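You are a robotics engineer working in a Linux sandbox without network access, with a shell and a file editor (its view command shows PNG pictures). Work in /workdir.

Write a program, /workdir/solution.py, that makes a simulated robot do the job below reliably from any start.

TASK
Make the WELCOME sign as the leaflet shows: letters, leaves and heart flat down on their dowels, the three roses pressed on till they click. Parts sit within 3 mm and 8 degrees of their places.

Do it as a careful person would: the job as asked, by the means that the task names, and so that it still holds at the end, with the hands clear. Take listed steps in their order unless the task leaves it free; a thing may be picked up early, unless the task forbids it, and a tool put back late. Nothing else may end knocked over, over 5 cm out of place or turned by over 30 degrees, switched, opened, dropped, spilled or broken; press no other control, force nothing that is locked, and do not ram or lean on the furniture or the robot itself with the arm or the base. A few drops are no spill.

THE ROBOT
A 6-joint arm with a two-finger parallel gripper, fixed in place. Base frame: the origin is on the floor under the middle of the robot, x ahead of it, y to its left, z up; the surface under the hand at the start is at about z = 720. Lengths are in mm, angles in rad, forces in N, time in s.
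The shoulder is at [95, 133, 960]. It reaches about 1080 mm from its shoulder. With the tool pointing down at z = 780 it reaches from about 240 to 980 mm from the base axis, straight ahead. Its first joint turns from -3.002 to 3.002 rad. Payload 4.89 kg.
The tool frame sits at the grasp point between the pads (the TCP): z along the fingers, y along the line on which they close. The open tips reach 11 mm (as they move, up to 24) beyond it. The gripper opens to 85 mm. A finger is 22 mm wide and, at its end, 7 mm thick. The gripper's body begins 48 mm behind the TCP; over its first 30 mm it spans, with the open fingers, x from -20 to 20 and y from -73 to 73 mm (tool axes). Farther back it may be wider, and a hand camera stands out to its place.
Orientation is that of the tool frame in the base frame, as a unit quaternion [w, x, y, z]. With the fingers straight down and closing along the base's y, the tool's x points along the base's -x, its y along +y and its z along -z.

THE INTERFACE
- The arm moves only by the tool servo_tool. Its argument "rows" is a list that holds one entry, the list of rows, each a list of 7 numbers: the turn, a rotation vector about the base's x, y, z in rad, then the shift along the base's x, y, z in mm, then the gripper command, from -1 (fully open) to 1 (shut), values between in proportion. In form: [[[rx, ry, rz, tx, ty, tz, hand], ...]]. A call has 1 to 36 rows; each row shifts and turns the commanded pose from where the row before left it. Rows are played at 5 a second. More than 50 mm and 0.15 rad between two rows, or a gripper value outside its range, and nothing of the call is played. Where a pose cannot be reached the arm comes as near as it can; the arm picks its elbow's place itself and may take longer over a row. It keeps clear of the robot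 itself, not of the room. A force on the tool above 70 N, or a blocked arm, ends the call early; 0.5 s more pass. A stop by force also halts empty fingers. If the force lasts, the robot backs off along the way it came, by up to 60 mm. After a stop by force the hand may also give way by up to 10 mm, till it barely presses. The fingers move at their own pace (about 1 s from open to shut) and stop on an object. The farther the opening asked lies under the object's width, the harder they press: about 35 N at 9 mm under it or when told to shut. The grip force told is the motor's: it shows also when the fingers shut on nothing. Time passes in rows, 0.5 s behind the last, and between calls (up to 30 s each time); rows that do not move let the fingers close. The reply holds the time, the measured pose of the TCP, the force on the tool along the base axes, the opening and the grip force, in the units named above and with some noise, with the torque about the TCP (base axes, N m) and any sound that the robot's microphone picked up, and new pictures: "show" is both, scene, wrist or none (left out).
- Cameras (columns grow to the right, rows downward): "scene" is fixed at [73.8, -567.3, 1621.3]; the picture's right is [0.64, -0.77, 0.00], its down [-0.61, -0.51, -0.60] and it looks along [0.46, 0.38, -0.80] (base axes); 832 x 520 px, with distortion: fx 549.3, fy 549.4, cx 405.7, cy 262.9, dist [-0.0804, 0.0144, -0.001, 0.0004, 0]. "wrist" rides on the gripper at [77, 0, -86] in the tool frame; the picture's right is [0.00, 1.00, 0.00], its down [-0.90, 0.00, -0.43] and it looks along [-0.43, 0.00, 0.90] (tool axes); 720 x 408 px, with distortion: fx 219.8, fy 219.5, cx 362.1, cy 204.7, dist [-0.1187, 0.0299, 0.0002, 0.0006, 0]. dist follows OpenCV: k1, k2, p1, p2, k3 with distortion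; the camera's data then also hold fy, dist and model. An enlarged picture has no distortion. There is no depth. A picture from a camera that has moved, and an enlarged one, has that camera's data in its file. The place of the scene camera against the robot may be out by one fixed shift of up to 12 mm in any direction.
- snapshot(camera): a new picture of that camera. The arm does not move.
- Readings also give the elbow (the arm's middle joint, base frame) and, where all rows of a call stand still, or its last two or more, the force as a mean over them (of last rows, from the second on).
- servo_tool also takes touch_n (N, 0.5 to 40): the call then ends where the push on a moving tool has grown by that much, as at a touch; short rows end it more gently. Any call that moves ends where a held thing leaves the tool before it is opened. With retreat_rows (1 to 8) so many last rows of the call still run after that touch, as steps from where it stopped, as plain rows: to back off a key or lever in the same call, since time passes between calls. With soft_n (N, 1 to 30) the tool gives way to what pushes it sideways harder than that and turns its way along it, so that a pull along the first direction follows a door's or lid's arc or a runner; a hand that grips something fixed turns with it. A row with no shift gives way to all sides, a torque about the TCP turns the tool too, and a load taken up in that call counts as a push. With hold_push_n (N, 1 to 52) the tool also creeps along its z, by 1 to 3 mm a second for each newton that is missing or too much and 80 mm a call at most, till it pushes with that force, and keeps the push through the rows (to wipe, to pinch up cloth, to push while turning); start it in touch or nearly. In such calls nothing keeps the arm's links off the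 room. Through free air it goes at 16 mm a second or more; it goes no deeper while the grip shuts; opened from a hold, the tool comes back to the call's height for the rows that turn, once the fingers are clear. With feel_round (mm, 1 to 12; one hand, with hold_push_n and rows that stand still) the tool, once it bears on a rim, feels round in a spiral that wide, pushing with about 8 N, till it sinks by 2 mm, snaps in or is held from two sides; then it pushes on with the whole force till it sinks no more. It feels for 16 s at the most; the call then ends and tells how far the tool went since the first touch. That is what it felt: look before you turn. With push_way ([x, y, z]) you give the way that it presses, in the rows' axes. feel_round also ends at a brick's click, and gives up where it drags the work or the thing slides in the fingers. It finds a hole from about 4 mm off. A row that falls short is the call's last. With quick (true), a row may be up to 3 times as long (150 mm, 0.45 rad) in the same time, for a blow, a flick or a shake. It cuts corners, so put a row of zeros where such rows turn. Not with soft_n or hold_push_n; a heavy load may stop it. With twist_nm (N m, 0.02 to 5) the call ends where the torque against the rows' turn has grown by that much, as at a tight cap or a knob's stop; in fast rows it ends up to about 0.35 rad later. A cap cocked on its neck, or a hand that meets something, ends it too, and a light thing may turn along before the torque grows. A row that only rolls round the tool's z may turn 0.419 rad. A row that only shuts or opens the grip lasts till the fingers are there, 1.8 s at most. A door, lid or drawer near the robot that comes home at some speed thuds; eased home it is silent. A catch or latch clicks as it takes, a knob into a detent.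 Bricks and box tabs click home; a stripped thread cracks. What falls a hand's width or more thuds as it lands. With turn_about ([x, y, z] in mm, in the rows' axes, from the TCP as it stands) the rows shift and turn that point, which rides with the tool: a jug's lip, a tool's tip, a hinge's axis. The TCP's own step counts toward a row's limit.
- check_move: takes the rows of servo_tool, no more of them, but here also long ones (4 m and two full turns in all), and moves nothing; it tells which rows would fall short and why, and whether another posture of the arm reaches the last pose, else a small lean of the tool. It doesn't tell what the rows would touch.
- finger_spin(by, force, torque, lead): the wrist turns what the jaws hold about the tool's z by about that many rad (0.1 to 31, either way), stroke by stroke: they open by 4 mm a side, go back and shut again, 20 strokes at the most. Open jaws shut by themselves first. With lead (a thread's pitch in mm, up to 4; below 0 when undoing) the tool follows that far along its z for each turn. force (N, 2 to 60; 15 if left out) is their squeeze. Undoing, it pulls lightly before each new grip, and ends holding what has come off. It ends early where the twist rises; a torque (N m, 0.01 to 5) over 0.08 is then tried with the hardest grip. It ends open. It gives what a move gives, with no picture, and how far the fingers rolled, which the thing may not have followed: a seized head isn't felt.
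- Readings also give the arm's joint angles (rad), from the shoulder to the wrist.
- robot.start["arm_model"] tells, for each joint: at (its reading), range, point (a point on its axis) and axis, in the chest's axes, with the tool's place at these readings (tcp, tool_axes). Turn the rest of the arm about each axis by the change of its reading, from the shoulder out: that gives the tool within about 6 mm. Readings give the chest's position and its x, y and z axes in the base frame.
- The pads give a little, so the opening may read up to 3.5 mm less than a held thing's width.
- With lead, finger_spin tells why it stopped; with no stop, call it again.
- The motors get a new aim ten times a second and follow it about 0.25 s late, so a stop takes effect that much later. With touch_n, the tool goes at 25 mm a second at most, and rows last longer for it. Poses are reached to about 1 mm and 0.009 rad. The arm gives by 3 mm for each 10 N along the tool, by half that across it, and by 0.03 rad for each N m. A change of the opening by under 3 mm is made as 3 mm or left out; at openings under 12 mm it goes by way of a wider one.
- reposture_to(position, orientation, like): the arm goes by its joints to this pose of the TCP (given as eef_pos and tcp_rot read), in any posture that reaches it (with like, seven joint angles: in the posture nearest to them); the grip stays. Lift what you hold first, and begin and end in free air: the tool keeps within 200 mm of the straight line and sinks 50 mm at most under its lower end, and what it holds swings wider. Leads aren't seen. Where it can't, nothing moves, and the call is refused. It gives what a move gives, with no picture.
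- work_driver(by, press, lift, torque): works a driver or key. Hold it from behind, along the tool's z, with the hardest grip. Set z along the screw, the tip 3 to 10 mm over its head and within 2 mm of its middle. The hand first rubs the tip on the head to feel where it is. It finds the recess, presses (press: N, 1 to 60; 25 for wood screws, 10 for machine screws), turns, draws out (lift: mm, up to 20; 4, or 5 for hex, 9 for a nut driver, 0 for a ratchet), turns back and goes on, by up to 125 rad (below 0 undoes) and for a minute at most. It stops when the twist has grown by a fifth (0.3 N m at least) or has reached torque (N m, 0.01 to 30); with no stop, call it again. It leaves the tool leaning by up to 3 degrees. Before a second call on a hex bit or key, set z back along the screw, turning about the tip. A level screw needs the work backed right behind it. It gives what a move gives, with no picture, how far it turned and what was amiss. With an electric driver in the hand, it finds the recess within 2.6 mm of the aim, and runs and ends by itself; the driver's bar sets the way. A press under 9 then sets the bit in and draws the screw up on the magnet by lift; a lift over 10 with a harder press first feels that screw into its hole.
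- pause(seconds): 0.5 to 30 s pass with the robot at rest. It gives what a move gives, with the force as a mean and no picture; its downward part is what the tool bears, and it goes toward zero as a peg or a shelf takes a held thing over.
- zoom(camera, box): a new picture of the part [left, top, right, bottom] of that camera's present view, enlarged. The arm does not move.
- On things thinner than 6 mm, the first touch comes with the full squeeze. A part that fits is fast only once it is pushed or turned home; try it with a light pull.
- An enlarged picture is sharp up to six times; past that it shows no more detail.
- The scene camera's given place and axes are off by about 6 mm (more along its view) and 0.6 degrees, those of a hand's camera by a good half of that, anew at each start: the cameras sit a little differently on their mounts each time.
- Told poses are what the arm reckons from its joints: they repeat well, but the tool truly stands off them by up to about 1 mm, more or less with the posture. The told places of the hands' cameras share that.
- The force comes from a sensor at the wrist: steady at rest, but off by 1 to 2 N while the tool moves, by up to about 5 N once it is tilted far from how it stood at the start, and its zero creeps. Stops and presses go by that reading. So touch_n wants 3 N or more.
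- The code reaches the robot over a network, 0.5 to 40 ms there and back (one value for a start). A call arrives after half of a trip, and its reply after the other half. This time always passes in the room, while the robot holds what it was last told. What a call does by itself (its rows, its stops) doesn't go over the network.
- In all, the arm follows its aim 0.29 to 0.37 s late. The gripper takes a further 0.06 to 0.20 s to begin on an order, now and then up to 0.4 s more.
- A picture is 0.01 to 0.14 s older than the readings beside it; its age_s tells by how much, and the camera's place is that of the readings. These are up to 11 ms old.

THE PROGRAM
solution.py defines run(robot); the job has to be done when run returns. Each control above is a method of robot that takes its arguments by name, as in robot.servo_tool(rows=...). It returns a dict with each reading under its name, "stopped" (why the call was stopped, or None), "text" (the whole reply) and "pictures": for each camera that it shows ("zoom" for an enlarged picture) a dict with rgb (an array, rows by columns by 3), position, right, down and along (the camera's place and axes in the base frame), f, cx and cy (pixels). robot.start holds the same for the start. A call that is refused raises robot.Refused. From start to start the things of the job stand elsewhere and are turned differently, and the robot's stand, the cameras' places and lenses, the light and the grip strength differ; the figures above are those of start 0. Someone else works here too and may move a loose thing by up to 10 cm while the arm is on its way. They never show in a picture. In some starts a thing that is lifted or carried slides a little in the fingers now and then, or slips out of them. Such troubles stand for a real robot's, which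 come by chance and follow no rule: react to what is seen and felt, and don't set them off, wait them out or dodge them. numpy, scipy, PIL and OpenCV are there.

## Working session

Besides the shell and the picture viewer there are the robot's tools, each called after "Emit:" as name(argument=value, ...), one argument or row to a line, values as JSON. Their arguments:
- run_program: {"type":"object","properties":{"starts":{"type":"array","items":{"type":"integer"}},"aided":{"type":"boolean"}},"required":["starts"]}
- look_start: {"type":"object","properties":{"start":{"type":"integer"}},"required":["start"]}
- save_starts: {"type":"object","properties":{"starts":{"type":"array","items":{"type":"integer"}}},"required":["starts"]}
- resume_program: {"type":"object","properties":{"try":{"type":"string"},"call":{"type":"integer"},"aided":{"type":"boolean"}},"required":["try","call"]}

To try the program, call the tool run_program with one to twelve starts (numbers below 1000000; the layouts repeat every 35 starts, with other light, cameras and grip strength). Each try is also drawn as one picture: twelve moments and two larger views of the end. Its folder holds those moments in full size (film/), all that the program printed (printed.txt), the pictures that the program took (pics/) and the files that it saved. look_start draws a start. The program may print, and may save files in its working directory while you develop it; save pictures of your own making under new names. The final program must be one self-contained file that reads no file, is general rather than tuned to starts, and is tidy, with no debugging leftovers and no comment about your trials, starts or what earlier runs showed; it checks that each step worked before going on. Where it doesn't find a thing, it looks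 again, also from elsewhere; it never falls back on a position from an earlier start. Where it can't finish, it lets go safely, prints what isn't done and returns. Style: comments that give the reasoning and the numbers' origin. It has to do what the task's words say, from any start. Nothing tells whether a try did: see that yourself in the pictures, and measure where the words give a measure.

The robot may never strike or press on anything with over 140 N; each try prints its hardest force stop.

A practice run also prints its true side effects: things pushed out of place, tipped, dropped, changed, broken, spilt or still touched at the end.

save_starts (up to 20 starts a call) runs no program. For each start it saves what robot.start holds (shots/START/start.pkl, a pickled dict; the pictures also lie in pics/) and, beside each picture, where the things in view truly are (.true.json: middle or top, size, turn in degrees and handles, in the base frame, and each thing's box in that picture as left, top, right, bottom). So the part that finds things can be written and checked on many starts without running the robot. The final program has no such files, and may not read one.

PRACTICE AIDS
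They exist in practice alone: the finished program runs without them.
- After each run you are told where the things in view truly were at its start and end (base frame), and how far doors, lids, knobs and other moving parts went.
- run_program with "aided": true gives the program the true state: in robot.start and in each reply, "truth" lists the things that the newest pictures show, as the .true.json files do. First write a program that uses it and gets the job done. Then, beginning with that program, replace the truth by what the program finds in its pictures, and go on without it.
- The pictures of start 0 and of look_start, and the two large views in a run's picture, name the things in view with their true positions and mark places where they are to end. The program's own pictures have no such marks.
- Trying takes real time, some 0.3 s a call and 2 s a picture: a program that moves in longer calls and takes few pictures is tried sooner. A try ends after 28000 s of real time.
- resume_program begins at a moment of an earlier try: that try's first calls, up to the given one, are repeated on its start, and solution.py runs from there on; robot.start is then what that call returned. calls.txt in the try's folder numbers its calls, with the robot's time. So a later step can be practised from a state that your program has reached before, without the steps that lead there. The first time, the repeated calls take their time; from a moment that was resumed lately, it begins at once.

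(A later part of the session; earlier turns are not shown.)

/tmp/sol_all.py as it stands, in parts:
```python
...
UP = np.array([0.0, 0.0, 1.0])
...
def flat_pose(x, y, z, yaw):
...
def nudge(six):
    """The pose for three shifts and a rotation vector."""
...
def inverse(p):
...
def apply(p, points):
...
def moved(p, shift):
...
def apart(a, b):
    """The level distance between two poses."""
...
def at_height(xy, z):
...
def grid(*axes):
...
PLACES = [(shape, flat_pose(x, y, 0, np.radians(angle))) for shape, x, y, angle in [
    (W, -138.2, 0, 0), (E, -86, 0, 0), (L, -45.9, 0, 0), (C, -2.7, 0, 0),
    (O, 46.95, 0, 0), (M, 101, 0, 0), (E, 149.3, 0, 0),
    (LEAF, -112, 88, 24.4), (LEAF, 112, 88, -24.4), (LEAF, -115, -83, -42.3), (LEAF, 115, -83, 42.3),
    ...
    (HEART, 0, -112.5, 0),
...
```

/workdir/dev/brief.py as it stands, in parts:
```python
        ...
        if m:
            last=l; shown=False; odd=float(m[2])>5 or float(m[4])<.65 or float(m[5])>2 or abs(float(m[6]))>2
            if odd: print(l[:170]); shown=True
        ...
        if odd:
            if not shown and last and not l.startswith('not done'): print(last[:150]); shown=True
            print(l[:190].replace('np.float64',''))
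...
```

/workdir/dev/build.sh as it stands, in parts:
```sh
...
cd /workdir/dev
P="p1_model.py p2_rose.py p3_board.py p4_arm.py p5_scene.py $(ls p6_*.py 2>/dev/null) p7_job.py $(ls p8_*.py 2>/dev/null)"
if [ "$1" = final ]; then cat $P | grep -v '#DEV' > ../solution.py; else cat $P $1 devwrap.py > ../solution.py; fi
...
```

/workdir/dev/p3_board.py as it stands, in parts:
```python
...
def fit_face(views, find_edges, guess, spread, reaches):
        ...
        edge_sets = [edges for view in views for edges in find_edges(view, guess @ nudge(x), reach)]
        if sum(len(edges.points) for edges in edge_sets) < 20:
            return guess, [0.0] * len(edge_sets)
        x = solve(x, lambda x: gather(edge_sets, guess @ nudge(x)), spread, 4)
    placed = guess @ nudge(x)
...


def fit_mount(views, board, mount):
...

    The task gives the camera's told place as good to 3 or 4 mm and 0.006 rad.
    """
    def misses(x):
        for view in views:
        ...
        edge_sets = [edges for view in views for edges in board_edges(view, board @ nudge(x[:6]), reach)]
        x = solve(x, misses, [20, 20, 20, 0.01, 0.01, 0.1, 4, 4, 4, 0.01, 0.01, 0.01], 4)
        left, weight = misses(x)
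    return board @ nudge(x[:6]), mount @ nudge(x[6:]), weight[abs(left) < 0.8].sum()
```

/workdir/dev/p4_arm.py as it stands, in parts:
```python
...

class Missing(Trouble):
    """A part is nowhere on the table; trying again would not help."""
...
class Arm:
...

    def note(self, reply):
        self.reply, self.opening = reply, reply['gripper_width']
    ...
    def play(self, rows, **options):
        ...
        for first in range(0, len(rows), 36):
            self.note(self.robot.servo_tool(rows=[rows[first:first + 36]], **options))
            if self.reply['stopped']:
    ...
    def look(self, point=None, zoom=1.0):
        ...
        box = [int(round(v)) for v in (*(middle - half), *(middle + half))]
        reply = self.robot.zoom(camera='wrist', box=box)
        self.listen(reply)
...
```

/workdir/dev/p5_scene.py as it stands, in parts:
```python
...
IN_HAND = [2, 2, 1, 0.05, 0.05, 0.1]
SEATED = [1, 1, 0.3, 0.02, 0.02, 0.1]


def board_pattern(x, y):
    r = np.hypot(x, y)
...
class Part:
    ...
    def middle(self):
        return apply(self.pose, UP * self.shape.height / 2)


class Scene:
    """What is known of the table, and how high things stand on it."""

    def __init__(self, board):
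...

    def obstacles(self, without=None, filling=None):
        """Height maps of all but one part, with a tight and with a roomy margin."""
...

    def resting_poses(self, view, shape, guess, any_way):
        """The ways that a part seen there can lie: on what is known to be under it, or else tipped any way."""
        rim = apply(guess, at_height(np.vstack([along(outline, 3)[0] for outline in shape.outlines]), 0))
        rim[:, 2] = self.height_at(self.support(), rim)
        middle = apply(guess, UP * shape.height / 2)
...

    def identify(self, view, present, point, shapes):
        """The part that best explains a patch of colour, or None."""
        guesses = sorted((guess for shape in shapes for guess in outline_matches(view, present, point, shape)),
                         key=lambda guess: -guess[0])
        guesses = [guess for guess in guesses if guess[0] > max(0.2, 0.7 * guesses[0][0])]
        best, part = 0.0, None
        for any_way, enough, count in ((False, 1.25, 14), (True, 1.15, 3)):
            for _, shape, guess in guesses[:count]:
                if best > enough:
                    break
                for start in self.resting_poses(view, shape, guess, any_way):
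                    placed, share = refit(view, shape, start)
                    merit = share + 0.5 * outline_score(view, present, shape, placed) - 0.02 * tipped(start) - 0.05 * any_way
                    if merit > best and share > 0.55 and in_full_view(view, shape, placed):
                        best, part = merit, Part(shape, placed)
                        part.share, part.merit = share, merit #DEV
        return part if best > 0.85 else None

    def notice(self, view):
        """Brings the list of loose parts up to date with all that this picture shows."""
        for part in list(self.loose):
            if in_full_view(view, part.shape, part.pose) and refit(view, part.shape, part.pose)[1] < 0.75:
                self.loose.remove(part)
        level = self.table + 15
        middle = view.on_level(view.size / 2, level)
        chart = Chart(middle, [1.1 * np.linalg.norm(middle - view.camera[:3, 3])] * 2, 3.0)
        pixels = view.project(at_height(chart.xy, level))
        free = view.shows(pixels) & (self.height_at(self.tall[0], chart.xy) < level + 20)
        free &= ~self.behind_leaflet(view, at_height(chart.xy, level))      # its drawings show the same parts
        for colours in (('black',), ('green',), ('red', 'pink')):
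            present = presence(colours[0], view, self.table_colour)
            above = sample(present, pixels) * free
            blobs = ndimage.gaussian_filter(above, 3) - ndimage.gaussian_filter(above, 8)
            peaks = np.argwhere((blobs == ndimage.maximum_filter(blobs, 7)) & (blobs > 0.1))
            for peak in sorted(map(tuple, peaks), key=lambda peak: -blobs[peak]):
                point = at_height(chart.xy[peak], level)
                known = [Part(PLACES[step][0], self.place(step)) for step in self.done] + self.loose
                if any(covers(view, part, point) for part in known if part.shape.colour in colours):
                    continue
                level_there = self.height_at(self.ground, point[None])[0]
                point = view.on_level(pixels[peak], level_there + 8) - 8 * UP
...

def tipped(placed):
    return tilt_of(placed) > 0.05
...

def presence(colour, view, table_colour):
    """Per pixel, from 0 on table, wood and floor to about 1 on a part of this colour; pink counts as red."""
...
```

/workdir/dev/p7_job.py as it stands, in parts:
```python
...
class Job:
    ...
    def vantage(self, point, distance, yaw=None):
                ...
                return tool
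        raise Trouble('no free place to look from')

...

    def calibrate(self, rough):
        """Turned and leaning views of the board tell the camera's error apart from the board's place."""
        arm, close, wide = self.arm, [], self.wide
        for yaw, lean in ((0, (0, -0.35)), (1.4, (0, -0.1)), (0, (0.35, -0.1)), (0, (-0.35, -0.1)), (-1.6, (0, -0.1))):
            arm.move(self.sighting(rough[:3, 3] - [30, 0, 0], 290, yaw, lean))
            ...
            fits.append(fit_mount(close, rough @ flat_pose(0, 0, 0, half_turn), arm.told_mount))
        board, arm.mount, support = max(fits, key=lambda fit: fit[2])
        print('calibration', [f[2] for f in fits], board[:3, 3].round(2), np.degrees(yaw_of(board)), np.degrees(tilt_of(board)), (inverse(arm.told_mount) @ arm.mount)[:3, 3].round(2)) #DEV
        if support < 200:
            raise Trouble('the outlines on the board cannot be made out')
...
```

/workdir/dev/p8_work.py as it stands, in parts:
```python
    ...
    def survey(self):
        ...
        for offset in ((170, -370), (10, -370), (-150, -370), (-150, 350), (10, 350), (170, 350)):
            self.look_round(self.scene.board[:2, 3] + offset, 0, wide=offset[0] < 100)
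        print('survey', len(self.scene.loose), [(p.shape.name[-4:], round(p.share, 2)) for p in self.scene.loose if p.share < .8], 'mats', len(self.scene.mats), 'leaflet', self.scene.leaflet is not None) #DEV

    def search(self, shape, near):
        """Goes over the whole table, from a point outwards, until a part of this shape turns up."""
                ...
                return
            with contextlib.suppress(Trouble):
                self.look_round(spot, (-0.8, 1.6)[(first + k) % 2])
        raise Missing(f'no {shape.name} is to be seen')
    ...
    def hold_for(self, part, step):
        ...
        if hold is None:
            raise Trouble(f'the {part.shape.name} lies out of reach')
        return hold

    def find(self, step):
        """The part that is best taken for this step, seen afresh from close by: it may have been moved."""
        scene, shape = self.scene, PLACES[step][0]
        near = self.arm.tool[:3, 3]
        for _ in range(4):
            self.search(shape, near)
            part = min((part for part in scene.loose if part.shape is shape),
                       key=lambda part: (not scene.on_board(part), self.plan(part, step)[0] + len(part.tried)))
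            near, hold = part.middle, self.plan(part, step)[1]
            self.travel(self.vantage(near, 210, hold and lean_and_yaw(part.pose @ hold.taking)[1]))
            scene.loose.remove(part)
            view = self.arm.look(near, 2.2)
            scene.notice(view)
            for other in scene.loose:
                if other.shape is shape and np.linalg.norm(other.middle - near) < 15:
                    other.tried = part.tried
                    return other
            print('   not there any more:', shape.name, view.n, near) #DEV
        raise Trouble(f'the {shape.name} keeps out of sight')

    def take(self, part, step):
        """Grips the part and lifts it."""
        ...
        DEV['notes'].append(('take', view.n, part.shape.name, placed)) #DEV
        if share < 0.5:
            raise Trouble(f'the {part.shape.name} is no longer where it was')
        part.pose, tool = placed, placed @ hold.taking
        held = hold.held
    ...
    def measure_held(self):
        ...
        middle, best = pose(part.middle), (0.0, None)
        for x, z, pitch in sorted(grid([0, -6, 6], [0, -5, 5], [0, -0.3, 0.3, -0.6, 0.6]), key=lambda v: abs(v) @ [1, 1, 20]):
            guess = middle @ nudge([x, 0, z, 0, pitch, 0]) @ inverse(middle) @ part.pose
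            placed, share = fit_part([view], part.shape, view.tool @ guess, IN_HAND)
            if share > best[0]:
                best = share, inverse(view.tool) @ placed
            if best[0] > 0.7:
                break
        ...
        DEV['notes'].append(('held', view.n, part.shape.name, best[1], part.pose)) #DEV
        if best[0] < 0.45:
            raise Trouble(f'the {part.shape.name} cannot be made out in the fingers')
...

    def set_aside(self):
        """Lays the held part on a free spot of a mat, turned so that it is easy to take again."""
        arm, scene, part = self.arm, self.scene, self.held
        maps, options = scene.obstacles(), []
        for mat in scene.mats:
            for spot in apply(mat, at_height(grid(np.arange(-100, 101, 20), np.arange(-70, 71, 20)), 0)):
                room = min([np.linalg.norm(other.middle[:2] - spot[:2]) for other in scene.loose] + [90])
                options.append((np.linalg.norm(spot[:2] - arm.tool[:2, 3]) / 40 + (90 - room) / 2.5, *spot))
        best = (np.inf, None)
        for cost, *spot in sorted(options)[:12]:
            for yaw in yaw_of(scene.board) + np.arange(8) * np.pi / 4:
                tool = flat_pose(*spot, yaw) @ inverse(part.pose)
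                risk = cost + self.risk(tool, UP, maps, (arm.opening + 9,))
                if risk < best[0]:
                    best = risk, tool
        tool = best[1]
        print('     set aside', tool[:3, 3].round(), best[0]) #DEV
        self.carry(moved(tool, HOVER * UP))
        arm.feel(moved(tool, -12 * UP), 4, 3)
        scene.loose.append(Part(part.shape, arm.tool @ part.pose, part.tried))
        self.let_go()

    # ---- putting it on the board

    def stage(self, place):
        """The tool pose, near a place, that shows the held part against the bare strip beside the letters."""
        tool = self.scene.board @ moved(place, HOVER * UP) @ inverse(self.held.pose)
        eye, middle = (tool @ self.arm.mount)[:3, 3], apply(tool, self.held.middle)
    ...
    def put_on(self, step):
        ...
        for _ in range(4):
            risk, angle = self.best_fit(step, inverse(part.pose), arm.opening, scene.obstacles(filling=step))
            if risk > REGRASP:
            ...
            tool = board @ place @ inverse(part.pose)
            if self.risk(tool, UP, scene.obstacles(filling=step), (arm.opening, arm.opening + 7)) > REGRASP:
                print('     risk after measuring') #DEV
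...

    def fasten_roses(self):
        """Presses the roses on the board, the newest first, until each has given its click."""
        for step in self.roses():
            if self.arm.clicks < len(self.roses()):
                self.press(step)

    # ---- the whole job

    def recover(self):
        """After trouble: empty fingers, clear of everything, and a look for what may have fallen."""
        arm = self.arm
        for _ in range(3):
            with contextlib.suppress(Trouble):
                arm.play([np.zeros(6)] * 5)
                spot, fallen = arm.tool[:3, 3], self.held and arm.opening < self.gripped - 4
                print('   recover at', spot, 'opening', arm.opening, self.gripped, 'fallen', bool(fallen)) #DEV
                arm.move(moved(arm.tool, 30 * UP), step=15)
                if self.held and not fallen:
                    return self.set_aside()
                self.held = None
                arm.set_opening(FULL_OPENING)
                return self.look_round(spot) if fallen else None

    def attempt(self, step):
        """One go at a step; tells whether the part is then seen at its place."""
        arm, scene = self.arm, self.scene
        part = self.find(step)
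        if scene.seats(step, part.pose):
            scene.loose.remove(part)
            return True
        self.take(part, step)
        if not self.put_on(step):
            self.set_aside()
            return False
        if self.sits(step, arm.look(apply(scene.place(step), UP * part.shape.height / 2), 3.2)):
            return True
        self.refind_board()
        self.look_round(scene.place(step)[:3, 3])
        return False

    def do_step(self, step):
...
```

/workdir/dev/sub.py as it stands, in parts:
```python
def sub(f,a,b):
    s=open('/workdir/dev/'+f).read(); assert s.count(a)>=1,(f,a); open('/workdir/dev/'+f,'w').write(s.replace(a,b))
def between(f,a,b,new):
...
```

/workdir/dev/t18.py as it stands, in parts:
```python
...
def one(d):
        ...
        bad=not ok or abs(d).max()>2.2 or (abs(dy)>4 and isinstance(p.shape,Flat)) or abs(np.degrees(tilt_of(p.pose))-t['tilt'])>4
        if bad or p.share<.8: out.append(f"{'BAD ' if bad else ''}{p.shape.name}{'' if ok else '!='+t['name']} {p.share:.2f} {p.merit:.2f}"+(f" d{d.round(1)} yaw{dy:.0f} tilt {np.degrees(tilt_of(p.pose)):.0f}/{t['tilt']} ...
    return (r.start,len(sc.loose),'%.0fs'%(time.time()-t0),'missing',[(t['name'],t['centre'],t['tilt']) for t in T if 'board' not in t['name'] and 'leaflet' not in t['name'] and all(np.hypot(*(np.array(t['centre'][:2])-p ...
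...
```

View /tmp/a.png

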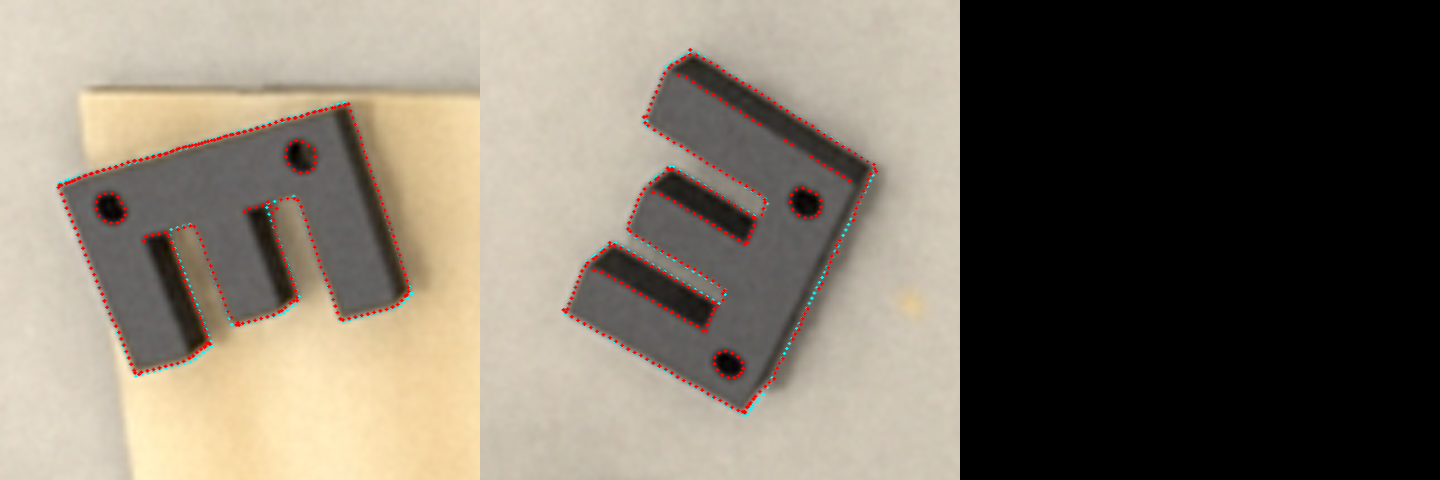

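```bash
cd /workdir/dev; grep -h calibration ../runs/010_*/log.txt ../runs/009_*/log.txt | cut -c1-200; cat > /tmp/e2.py <<'EOF'
import sys; sys.path.insert(0,'/workdir/dev')
from sub import *
between('p5_scene.py','    def obstacles(self','    def resting_poses','''    def relief(self, without=None, filling=None):
        """The same with all loose parts but one."""
        heights = self.support(filling)
        for part in self.loose:
            if part is not without:
                self.stamp(heights, part.shape, part.pose)
        return heights

    def obstacles(self, without=None, filling=None, margins=(2, 6)):
        """Height maps with a tight and with a roomy margin."""
        heights = self.relief(without, filling)
        return [np.maximum(widened(heights, margin / self.chart.cell), tall) for margin, tall in zip(margins, self.tall)]

''')
sub('p5_scene.py','rim[:, 2] = self.height_at(self.support(), rim)','rim[:, 2] = self.height_at(heights, rim)')
sub('p5_scene.py','def resting_poses(self, view, shape, guess, any_way):','def resting_poses(self, view, heights, shape, guess, any_way):')
between('p5_scene.py','    def identify(self','def tipped','''    def identify(self, view, present, point, shapes):
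        """The part that best explains a patch of colour, or None."""
        guesses = sorted((guess for shape in shapes for guess in outline_matches(view, present, point, shape)),
                         key=lambda guess: -guess[0])
        guesses = [guess for guess in guesses if guess[0] > max(0.2, 0.7 * guesses[0][0])]
        heights, best, part = self.relief(), LIKELY, None
        for any_way, enough, count in ((False, SURE, 14), (True, SURE - 0.1, 3)):
            for _, shape, guess in guesses[:count]:
                if best > enough:
                    break
                for start in self.resting_poses(view, heights, shape, guess, any_way):
                    placed, merit = judge(view, present, shape, start)
                    merit -= 0.02 * tipped(start) + 0.05 * any_way
                    if merit > best:
                        best, part = merit, Part(shape, placed)
                        part.share = part.merit = merit #DEV
        return part if part and in_full_view(view, part.shape, part.pose) else None

    def patches(self, view, present):
        """Points at half a part's height under the part-sized patches of a colour, the strongest first."""
        level = self.table + 15
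        middle = view.on_level(view.size / 2, level)
        chart = Chart(middle, [1.1 * np.linalg.norm(middle - view.camera[:3, 3])] * 2, 3.0)
        points = at_height(chart.xy, level)
        pixels = view.project(points)
        free = view.shows(pixels) & (self.height_at(self.tall[0], points) < level + 20)
        above = sample(present, pixels) * (free & ~self.behind_leaflet(view, points))   # it pictures the same parts
        blobs = ndimage.gaussian_filter(above, 3) - ndimage.gaussian_filter(above, 8)
        peaks = np.argwhere((blobs == ndimage.maximum_filter(blobs, 7)) & (blobs > 0.1))
        return [view.on_level(pixels[peak], self.height_at(self.ground, points[peak][None])[0] + 8)
                for peak in sorted(map(tuple, peaks), key=lambda peak: -blobs[peak])]

    def notice(self, view):
        """Brings the list of loose parts up to date with all that this picture shows."""
        for colours in (('black',), ('green',), ('red', 'pink')):
            present, doubtful = presence(colours[0], view, self.table_colour), []
            for part in list(self.loose):
                if part.shape.colour in colours and in_full_view(view, part.shape, part.pose):
                    placed, merit = judge(view, present, part.shape, part.pose)
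                    part.share = part.merit = merit #DEV
                    if merit > LIKELY:
                        part.pose = placed
                    if merit < SURE or apart(placed, part.pose) > 3:
                        self.loose.remove(part)
                        doubtful += [part] * (merit > LIKELY)
            for point in self.patches(view, present):
                known = [Part(PLACES[step][0], self.place(step)) for step in self.done] + self.loose
                known = [part for part in known if part.shape.colour in colours]
                if not any(covers(view, part, point) for part in known):
                    part = self.identify(view, present, point - 8 * UP, [s for s in SHAPES if s.colour in colours])
                    if part and not any(part.is_near(other) for other in known):
                        part.tried = next((old.tried for old in doubtful if old.is_near(part)), [])
                        self.loose.append(part)
            self.loose += [old for old in doubtful if not any(old.is_near(part) for part in self.loose)]


''')
sub('p5_scene.py','''                    if merit > LIKELY:
                        part.pose = placed
                    if merit < SURE or apart(placed, part.pose) > 3:
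                        self.loose.remove(part)
                        doubtful += [part] * (merit > LIKELY)
''','''                    if merit < SURE or apart(placed, part.pose) > 4:     # once moved, it may lie at another level
                        self.loose.remove(part)
                        doubtful += [part] if merit > LIKELY else []
                    part.pose = placed
''')
sub('p5_scene.py','''def presence(colour''','''def judge(view, present, shape, start):
    """Refines a pose, and rates it by its edges and by its patch of colour."""
    placed, share = refit(view, shape, start)
    return placed, (share > 0.55) * (share + 0.5 * outline_score(view, present, shape, placed))


def presence(colour''')
sub('p5_scene.py','''SEATED = [1, 1, 0.3, 0.02, 0.02, 0.1]
''','''SEATED = [1, 1, 0.3, 0.02, 0.02, 0.1]
# Ratings of a fit: the right shape in plain view gets 1.3 to 1.45, a like one (L for E) or a half hidden one about 1.1.
SURE, LIKELY = 1.25, 0.9
''')
sub('p5_scene.py','''        return apply(self.pose, UP * self.shape.height / 2)
''','''        return apply(self.pose, UP * self.shape.height / 2)

    def is_near(self, other):
        """Too near to be two parts."""
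        return np.linalg.norm(self.middle - other.middle) < 11
''')
between('p8_work.py','    def find(self','    def take(','''    def find(self, step):
        """The part that is best taken for this step, seen afresh from close by: it may have been moved."""
        scene, shape = self.scene, PLACES[step][0]
        near = self.arm.tool[:3, 3]
        for _ in range(4):
            self.search(shape, near)
            part = min((part for part in scene.loose if part.shape is shape),
                       key=lambda part: (not scene.on_board(part), self.plan(part, step)[0] + len(part.tried)))
            near, hold = part.middle, self.plan(part, step)[1]
            self.travel(self.vantage(near, 210, hold and lean_and_yaw(part.pose @ hold.taking)[1]))
            scene.notice(self.arm.look(near, 2.2))
            for part in scene.loose:
                if part.shape is shape and np.linalg.norm(part.middle - near) < 15:
                    return part
            print('   not there any more:', shape.name, DEV['n'], near) #DEV
        raise Trouble(f'the {shape.name} keeps out of sight')

''')
sub('p8_work.py','''        if share < 0.5:
            raise Trouble(f'the {part.shape.name} is no longer where it was')
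''','''        if share < 0.55 or apart(placed, part.pose) > 5:
            raise Trouble(f'the {part.shape.name} is no longer where it was')
''')
between('p8_work.py','        for x, z, pitch in sorted(','            placed, share = fit_part([view], part.shape, view.tool','''        slides = grid([0, -6, 6], [0], [0, -5, 5], [0, -0.2, 0.2], [0, -0.3, 0.3, -0.6, 0.6], [0])
        for slide in sorted(slides, key=lambda slide: abs(slide) @ [1, 1, 1, 45, 20, 1]):
            guess = middle @ nudge(slide) @ inverse(middle) @ part.pose
''')
sub('p8_work.py','if best[0] > 0.7:','if best[0] > 0.78:')
sub('p8_work.py','if best[0] < 0.45:','if best[0] < 0.5:')
sub('p8_work.py','''            risk, angle = self.best_fit(step, inverse(part.pose), arm.opening, scene.obstacles(filling=step))''','''            risk, angle = self.best_fit(step, inverse(part.pose), arm.opening, scene.obstacles(None, step, (0, 4)))''')
sub('p8_work.py','''self.risk(tool, UP, scene.obstacles(filling=step), (arm.opening''','''self.risk(tool, UP, scene.obstacles(None, step, (0, 4)), (arm.opening''')
sub('p8_work.py',"if p.share < .8]","if p.share < 1.25]")
sub('brief.py',"float(m[4])<.65","float(m[4])<.7 or float(m[3])<1.15")
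EOF
python3 /tmp/e2.py; sed -i 's/if bad or p.share<.8/if bad or p.share<1.2/' t18.py; time python3 t18.py 010 009
```

```text
calibration [np.float64(895.6), np.float64(5236.4)] [ 723.94 -168.74  740.71] -89.67259334501004 0.11823286737258716 [ 2.    2.34 -3.05]
calibration [np.float64(1011.5999999999999), np.float64(5717.200000000001)] [ 639.86 -165.35  741.47] -90.04726490521172 0.14295483451327595 [-0.77  2.34 -4.25]
calibration [np.float64(1049.2), np.float64(5818.4)] [790.01 -14.6  740.52] -89.8010780798405 0.0786337457783802 [-0.62  0.33 -3.66]
calibration [np.float64(1020.8), np.float64(5770.2)] [690.14 -14.59 741.36] -90.45342702715438 0.12329678152877231 [-0.75  0.11 -1.19]
calibration [np.float64(981.6000000000001), np.float64(5696.4)] [713.76 -61.6  740.7 ] -88.75654720561197 0.11265141123953355 [ 2.57 -2.19 -0.11]
calibration [np.float64(1071.0), np.float64(5944.4)] [ 740.36 -114.83  740.94] -89.8291069079514 0.0715752736541492 [-0.67  0.66 -2.89]
calibration [np.float64(851.0), np.float64(4939.200000000001)] [640.47 -64.92 740.87] -90.1847170451066 0.07267054765253678 [-0.23 -0.44 -0.25]
calibration [np.float64(923.6), np.float64(5266.0)] [ 723.95 -168.71  740.74] -89.59587505074082 0.14698946676727773 [ 2.05  2.41 -3.07]
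0 17 30s missing [] sr(1.13,1.13,tilt 18); sr(1.38,1.38,tilt 0); letter E 1.04 1.04
1 17 29s missing [] sr(1.33,1.33,tilt 28); sr(1.29,1.29,tilt 0); letter M 1.20 1.20
1 17 32s missing [] sr(1.29,1.29,tilt 26); sr(1.27,1.27,tilt 0)
2 17 35s missing [] sr(1.11,1.11,tilt 26); sr(1.39,1.39,tilt 0); letter E 1.17 1.17; letter M 1.12 1.12
3 17 37s missing [] sr(1.36,1.36,tilt 0); sr(1.39,1.39,tilt 0)
4 17 28s missing [] sr(1.37,1.37,tilt 0); sr(1.38,1.38,tilt 0)
5 17 30s missing [] sr(1.41,1.41,tilt 0); sr(1.43,1.43,tilt 0)
6 17 32s missing [] sr(1.31,1.31,tilt 0); sr(1.38,1.38,tilt 0)
real	2m10.392s
user	4m9.691s
sys	0m0.592s
```

```bash
cd /workdir/dev; grep -n "SURE, LIKELY" p5_scene.py; cat > /tmp/e3.py <<'EOF'
import sys; sys.path.insert(0,'/workdir/dev')
from sub import *
sub('p3_board.py','''    The task gives the camera's told place as good to 3 or 4 mm and 0.006 rad.
''','''    The task gives the camera's told place as good to 3 or 4 mm and 0.006 rad.
    Also counts the edge points that agree in the picture that agrees least.
''')
sub('p3_board.py','''        left, weight = misses(x)
    return board @ nudge(x[:6]), mount @ nudge(x[6:]), weight[abs(left) < 0.8].sum()''','''        agrees = abs(misses(x)[0]) < 0.8
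    owners = np.concatenate([np.full(len(edges.points), views.index(edges.view)) for edges in edge_sets])
    return board @ nudge(x[:6]), mount @ nudge(x[6:]), np.bincount(owners, agrees, len(views)).min()''')
sub('p3_board.py','''        x = solve(x, misses, [20''','''        if sum(len(edges.points) for edges in edge_sets) < 20:
            return board, mount, 0
        x = solve(x, misses, [20''')
EOF
python3 /tmp/e3.py; cat > /tmp/t.py <<'EOF'
import sys; sys.path.insert(0,'/workdir/dev')
from lib import *
for d in sorted(glob.glob('/workdir/runs/010_*')+glob.glob('/workdir/runs/009_*0')):
    r=Run(os.path.basename(d)); out=[]
    for half in (0,np.pi):
        vs=[r.view(n,r.m['told']) for n,v in r.meta.items() if v['f']>260 and v['tag']=='calibrate']
        out.append(fit_mount(vs,r.m['board']@flat_pose(3,2,0,half),r.m['told'])[2])
    print(r.start,len(vs),out)
EOF
python3 /tmp/t.py
```

```text
52:SURE, LIKELY = 1.25, 0.9
0 5 [np.float64(1016.0), np.float64(296.0)]
1 5 [np.float64(1005.0), np.float64(336.0)]
2 5 [np.float64(1219.0), np.float64(353.0)]
3 5 [np.float64(1239.0), np.float64(353.0)]
4 5 [np.float64(1244.0), np.float64(329.0)]
5 5 [np.float64(1213.0), np.float64(348.0)]
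6 5 [np.float64(1264.0), np.float64(366.0)]
```

```bash
cd /workdir/dev; cat > /tmp/e4.py <<'EOF'
import sys; sys.path.insert(0,'/workdir/dev')
from sub import *
sub('p4_arm.py','''    def note(self, reply):''','''    def call(self, control, **arguments):
        try:
            return getattr(self.robot, control)(**arguments)
        except self.robot.Refused as refusal:
            raise Trouble(f'{control} was refused: {refusal}') from refusal

    def note(self, reply):''')
sub('p4_arm.py',"self.robot.servo_tool(rows=[rows[first:first + 36]], **options)","self.call('servo_tool', rows=[rows[first:first + 36]], **options)")
sub('p4_arm.py',"self.robot.zoom(camera='wrist', box=box)","self.call('zoom', camera='wrist', box=box)")
sub('p7_job.py','''    def calibrate(self, rough):
        """Turned and leaning views of the board tell the camera's error apart from the board's place."""
        arm, close, wide = self.arm, [], self.wide
''','''    def calibrate(self):
        """Turned and leaning views of the board tell the camera's error apart from the board's place."""
        arm, rough, close, wide = self.arm, self.spot_board(), [], []
''')
sub('p7_job.py','''        board, arm.mount, support = max(fits, key=lambda fit: fit[2])
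''','''        board, mount, support = max(fits, key=lambda fit: fit[2])
''')
sub('p7_job.py',"(inverse(arm.told_mount) @ arm.mount)[:3, 3].round(2)) #DEV","(inverse(arm.told_mount) @ mount)[:3, 3].round(2)) #DEV")
between('p7_job.py','        if support < 200:',None,'''        if support < 600:       # over 1000 points agree in a good fit, about 350 the wrong way up
            raise Trouble('the outlines on the board cannot be made out')
        for view in wide:
            view.camera = view.tool @ mount
        arm.mount, self.wide, self.scene = mount, wide, Scene(flat_pose(*board[:3, 3], yaw_of(board)))
        self.scene.read_table(wide)
        return True
''')
sub('p8_work.py','''            self.look_round(self.scene.board[:2, 3] + offset, 0, wide=offset[0] < 100)
''','''            with contextlib.suppress(Unreachable):
                self.look_round(self.scene.board[:2, 3] + offset, 0, wide=offset[0] < 100)
''')
sub('p8_work.py',"""'leaflet', self.scene.leaflet is not None) #DEV
""","""'leaflet', self.scene.leaflet is not None) #DEV
        return True
""")
sub('p8_work.py','''            with contextlib.suppress(Trouble):
                self.look_round(spot, (-0.8''','''            with contextlib.suppress(Unreachable):
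                self.look_round(spot, (-0.8''')
sub('p7_job.py',"raise Trouble('no free place to look from')","raise Unreachable('there is no free place to look from')")
sub('p8_work.py',"raise Trouble(f'the {part.shape.name} lies out of reach')","raise Unreachable(f'the {part.shape.name} lies out of reach')")
sub('p4_arm.py','''class Missing(Trouble):''','''class Unreachable(Trouble):
    """No pose was found for it; the arm has not moved."""


class Missing(Trouble):''')
between('p8_work.py','    def set_aside(self):','    # ---- putting it on the board','''    def set_aside(self):
        """Lays the held part on a free spot, turned so that it is easy to take again."""
        arm, scene, part = self.arm, self.scene, self.held
        spots = [spot for mat in scene.mats
                 for spot in apply(mat, at_height(grid(np.arange(-100, 101, 20), np.arange(-70, 71, 20)), 0))]
        if not spots:       # then on the table, round the board
            spots = apply(scene.board, at_height(circle(BOARD_RADIUS + 70, 36), -BOARD_THICKNESS))
        maps, options = scene.obstacles(), []
        for spot in spots:
            room = min([np.linalg.norm(other.middle[:2] - spot[:2]) for other in scene.loose] + [90])
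            options.append((np.linalg.norm(spot[:2] - arm.tool[:2, 3]) / 40 + (90 - room) / 2.5, *spot))
        best = (np.inf, None)
        for cost, *spot in sorted(options):
            for yaw in yaw_of(scene.board) + np.arange(8) * np.pi / 4 if cost < best[0] else ():
                tool = flat_pose(*spot, yaw) @ inverse(part.pose)
                risk = cost + self.risk(tool, UP, maps, (arm.opening + 9,))
                if risk < best[0]:
                    best = risk, tool
        if best[1] is None:
            raise Unreachable(f'there is no spot to lay the {part.shape.name} down')
        print('     set aside', best[1][:3, 3].round(), best[0]) #DEV
        self.carry(moved(best[1], HOVER * UP))
        arm.feel(moved(best[1], -12 * UP), 4, 3)
        scene.loose.append(Part(part.shape, arm.tool @ part.pose, part.tried))
        self.let_go()

''')
between('p8_work.py','    def fasten_roses(self):',None,'''    def fasten_roses(self):
        """Presses the roses on the board, the newest first, until each has given its click."""
        for step in self.roses():
            if self.arm.clicks < len(self.roses()):
                self.press(step)
        return self.arm.clicks >= len(self.roses())

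    # ---- the whole job

    def recover(self):
        """After trouble: empty fingers, clear of everything, and a look for what may have fallen."""
        arm = self.arm
        for tries_left in (2, 1, 0):
            with contextlib.suppress(Trouble):
                arm.play([np.zeros(6)] * 5)
                spot, fallen = arm.tool[:3, 3], self.held and arm.opening < self.gripped - 4
                print('   recover at', spot, 'opening', arm.opening, self.gripped, 'fallen', bool(fallen)) #DEV
                arm.move(moved(arm.tool, 30 * UP), step=15)
                if self.held and not fallen:
                    return self.set_aside() if tries_left else self.put_down()
                self.held = None
                arm.set_opening(FULL_OPENING)
                return self.look_round(spot) if fallen else None

    def put_down(self):
        """The last resort with a part in the fingers: straight down until it touches."""
        self.arm.feel(moved(self.arm.tool, UP * (self.scene.table - self.arm.tool[2, 3])), 4, 5)
        self.let_go()

    def persist(self, tries, action, *arguments):
        """Repeats an action until it tells of success, with a recovery after each trouble."""
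        for _ in range(tries):
            try:
                if action(*arguments):
                    return True
            except Missing as trouble:
                print(f'Leaving this step for later: {trouble}.')
                break
            except Trouble as trouble:
                print(f'Trying again: {trouble}')
                self.recover()
        return False

    def attempt(self, step):
        """One go at a step; tells whether the part is then seen at its place."""
        arm, scene = self.arm, self.scene
        part = self.find(step)
        if scene.seats(step, part.pose):
            scene.loose.remove(part)
            return True
        self.take(part, step)
        if not self.put_on(step):
            self.set_aside()
            return False
        if self.sits(step, arm.look(apply(scene.place(step), UP * part.shape.height / 2), 3.2)):
            return True
        self.refind_board()
        self.look_round(scene.place(step)[:3, 3])
        return False

    def inspect(self):
        """Looks the sign over from above, and takes back the steps that do not hold."""
        scene, unseen = self.scene, set(self.scene.done)
        self.refind_board()
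        while unseen:
            step = min(unseen)
            point = scene.place(step)[:3, 3]
            self.travel(self.vantage(point, 240))
            view = self.arm.look(point, 2)
            good = {k for k in unseen if in_full_view(view, PLACES[k][0], scene.place(k)) and self.sits(k, view)}
            if step not in good:
                scene.done.remove(step)
                scene.notice(view)
            unseen -= good | {step}
        return True

    def work(self):
        """Goes through the leaflet's steps, and again for whatever the inspection finds wanting."""
        if not (self.persist(3, self.calibrate) and self.persist(2, self.survey)):
            return
        for _ in range(3):
            for step in range(len(PLACES)):
                if step not in DEV.get('steps', [step]): continue #DEV
                if step not in self.scene.done and self.persist(8, self.attempt, step):
                    self.scene.done.add(step)
                    self.persist(2, self.fasten_roses)
            self.persist(2, self.inspect)
            if not self.left_to_do():
                return
            if len(self.scene.done) >= len(DEV.get('steps', PLACES)): return #DEV

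    def left_to_do(self):
        done = self.scene.done if self.scene else set()
        left = [f'the {shape.name} of step {step + 1} is not on its dowels'
                for step, (shape, _) in enumerate(PLACES) if step not in done]
        if done and self.arm.clicks < len(self.roses()):
            left.append('a rose has not clicked')
        return left


def run(robot):
    job = Job(robot)
    DEV['job'] = job #DEV
    try:
        job.work()
    except Exception as error:      # whatever it was, the hand must end empty and clear
        print(f'Giving up: {error!r}')
        print(_tb.format_exc()) #DEV
        job.recover()
    left = job.left_to_do()
    print(f'Not done: {"; ".join(left)}.' if left else 'The sign is made.')
''')
sub('brief.py',"not l.startswith('not done')","not l.startswith(('Not done','The sign'))")
EOF
python3 /tmp/e4.py; ./build.sh x_all.py; cat x_all.py; python3 -m pyflakes ../solution.py 2>&1 | head
```

```text
python3.13: No module named pyflakes
```

```bash
cd /workdir/dev; cat > /tmp/e5.py <<'EOF'
import sys; sys.path.insert(0,'/workdir/dev')
from sub import *
sub('p8_work.py','''            self.persist(2, self.inspect)
''','''            self.persist(2, self.inspect)
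            self.persist(1, self.fasten_roses)
''')
EOF
python3 /tmp/e5.py; ./build.sh x_all.py
```

```text
(no output)
```

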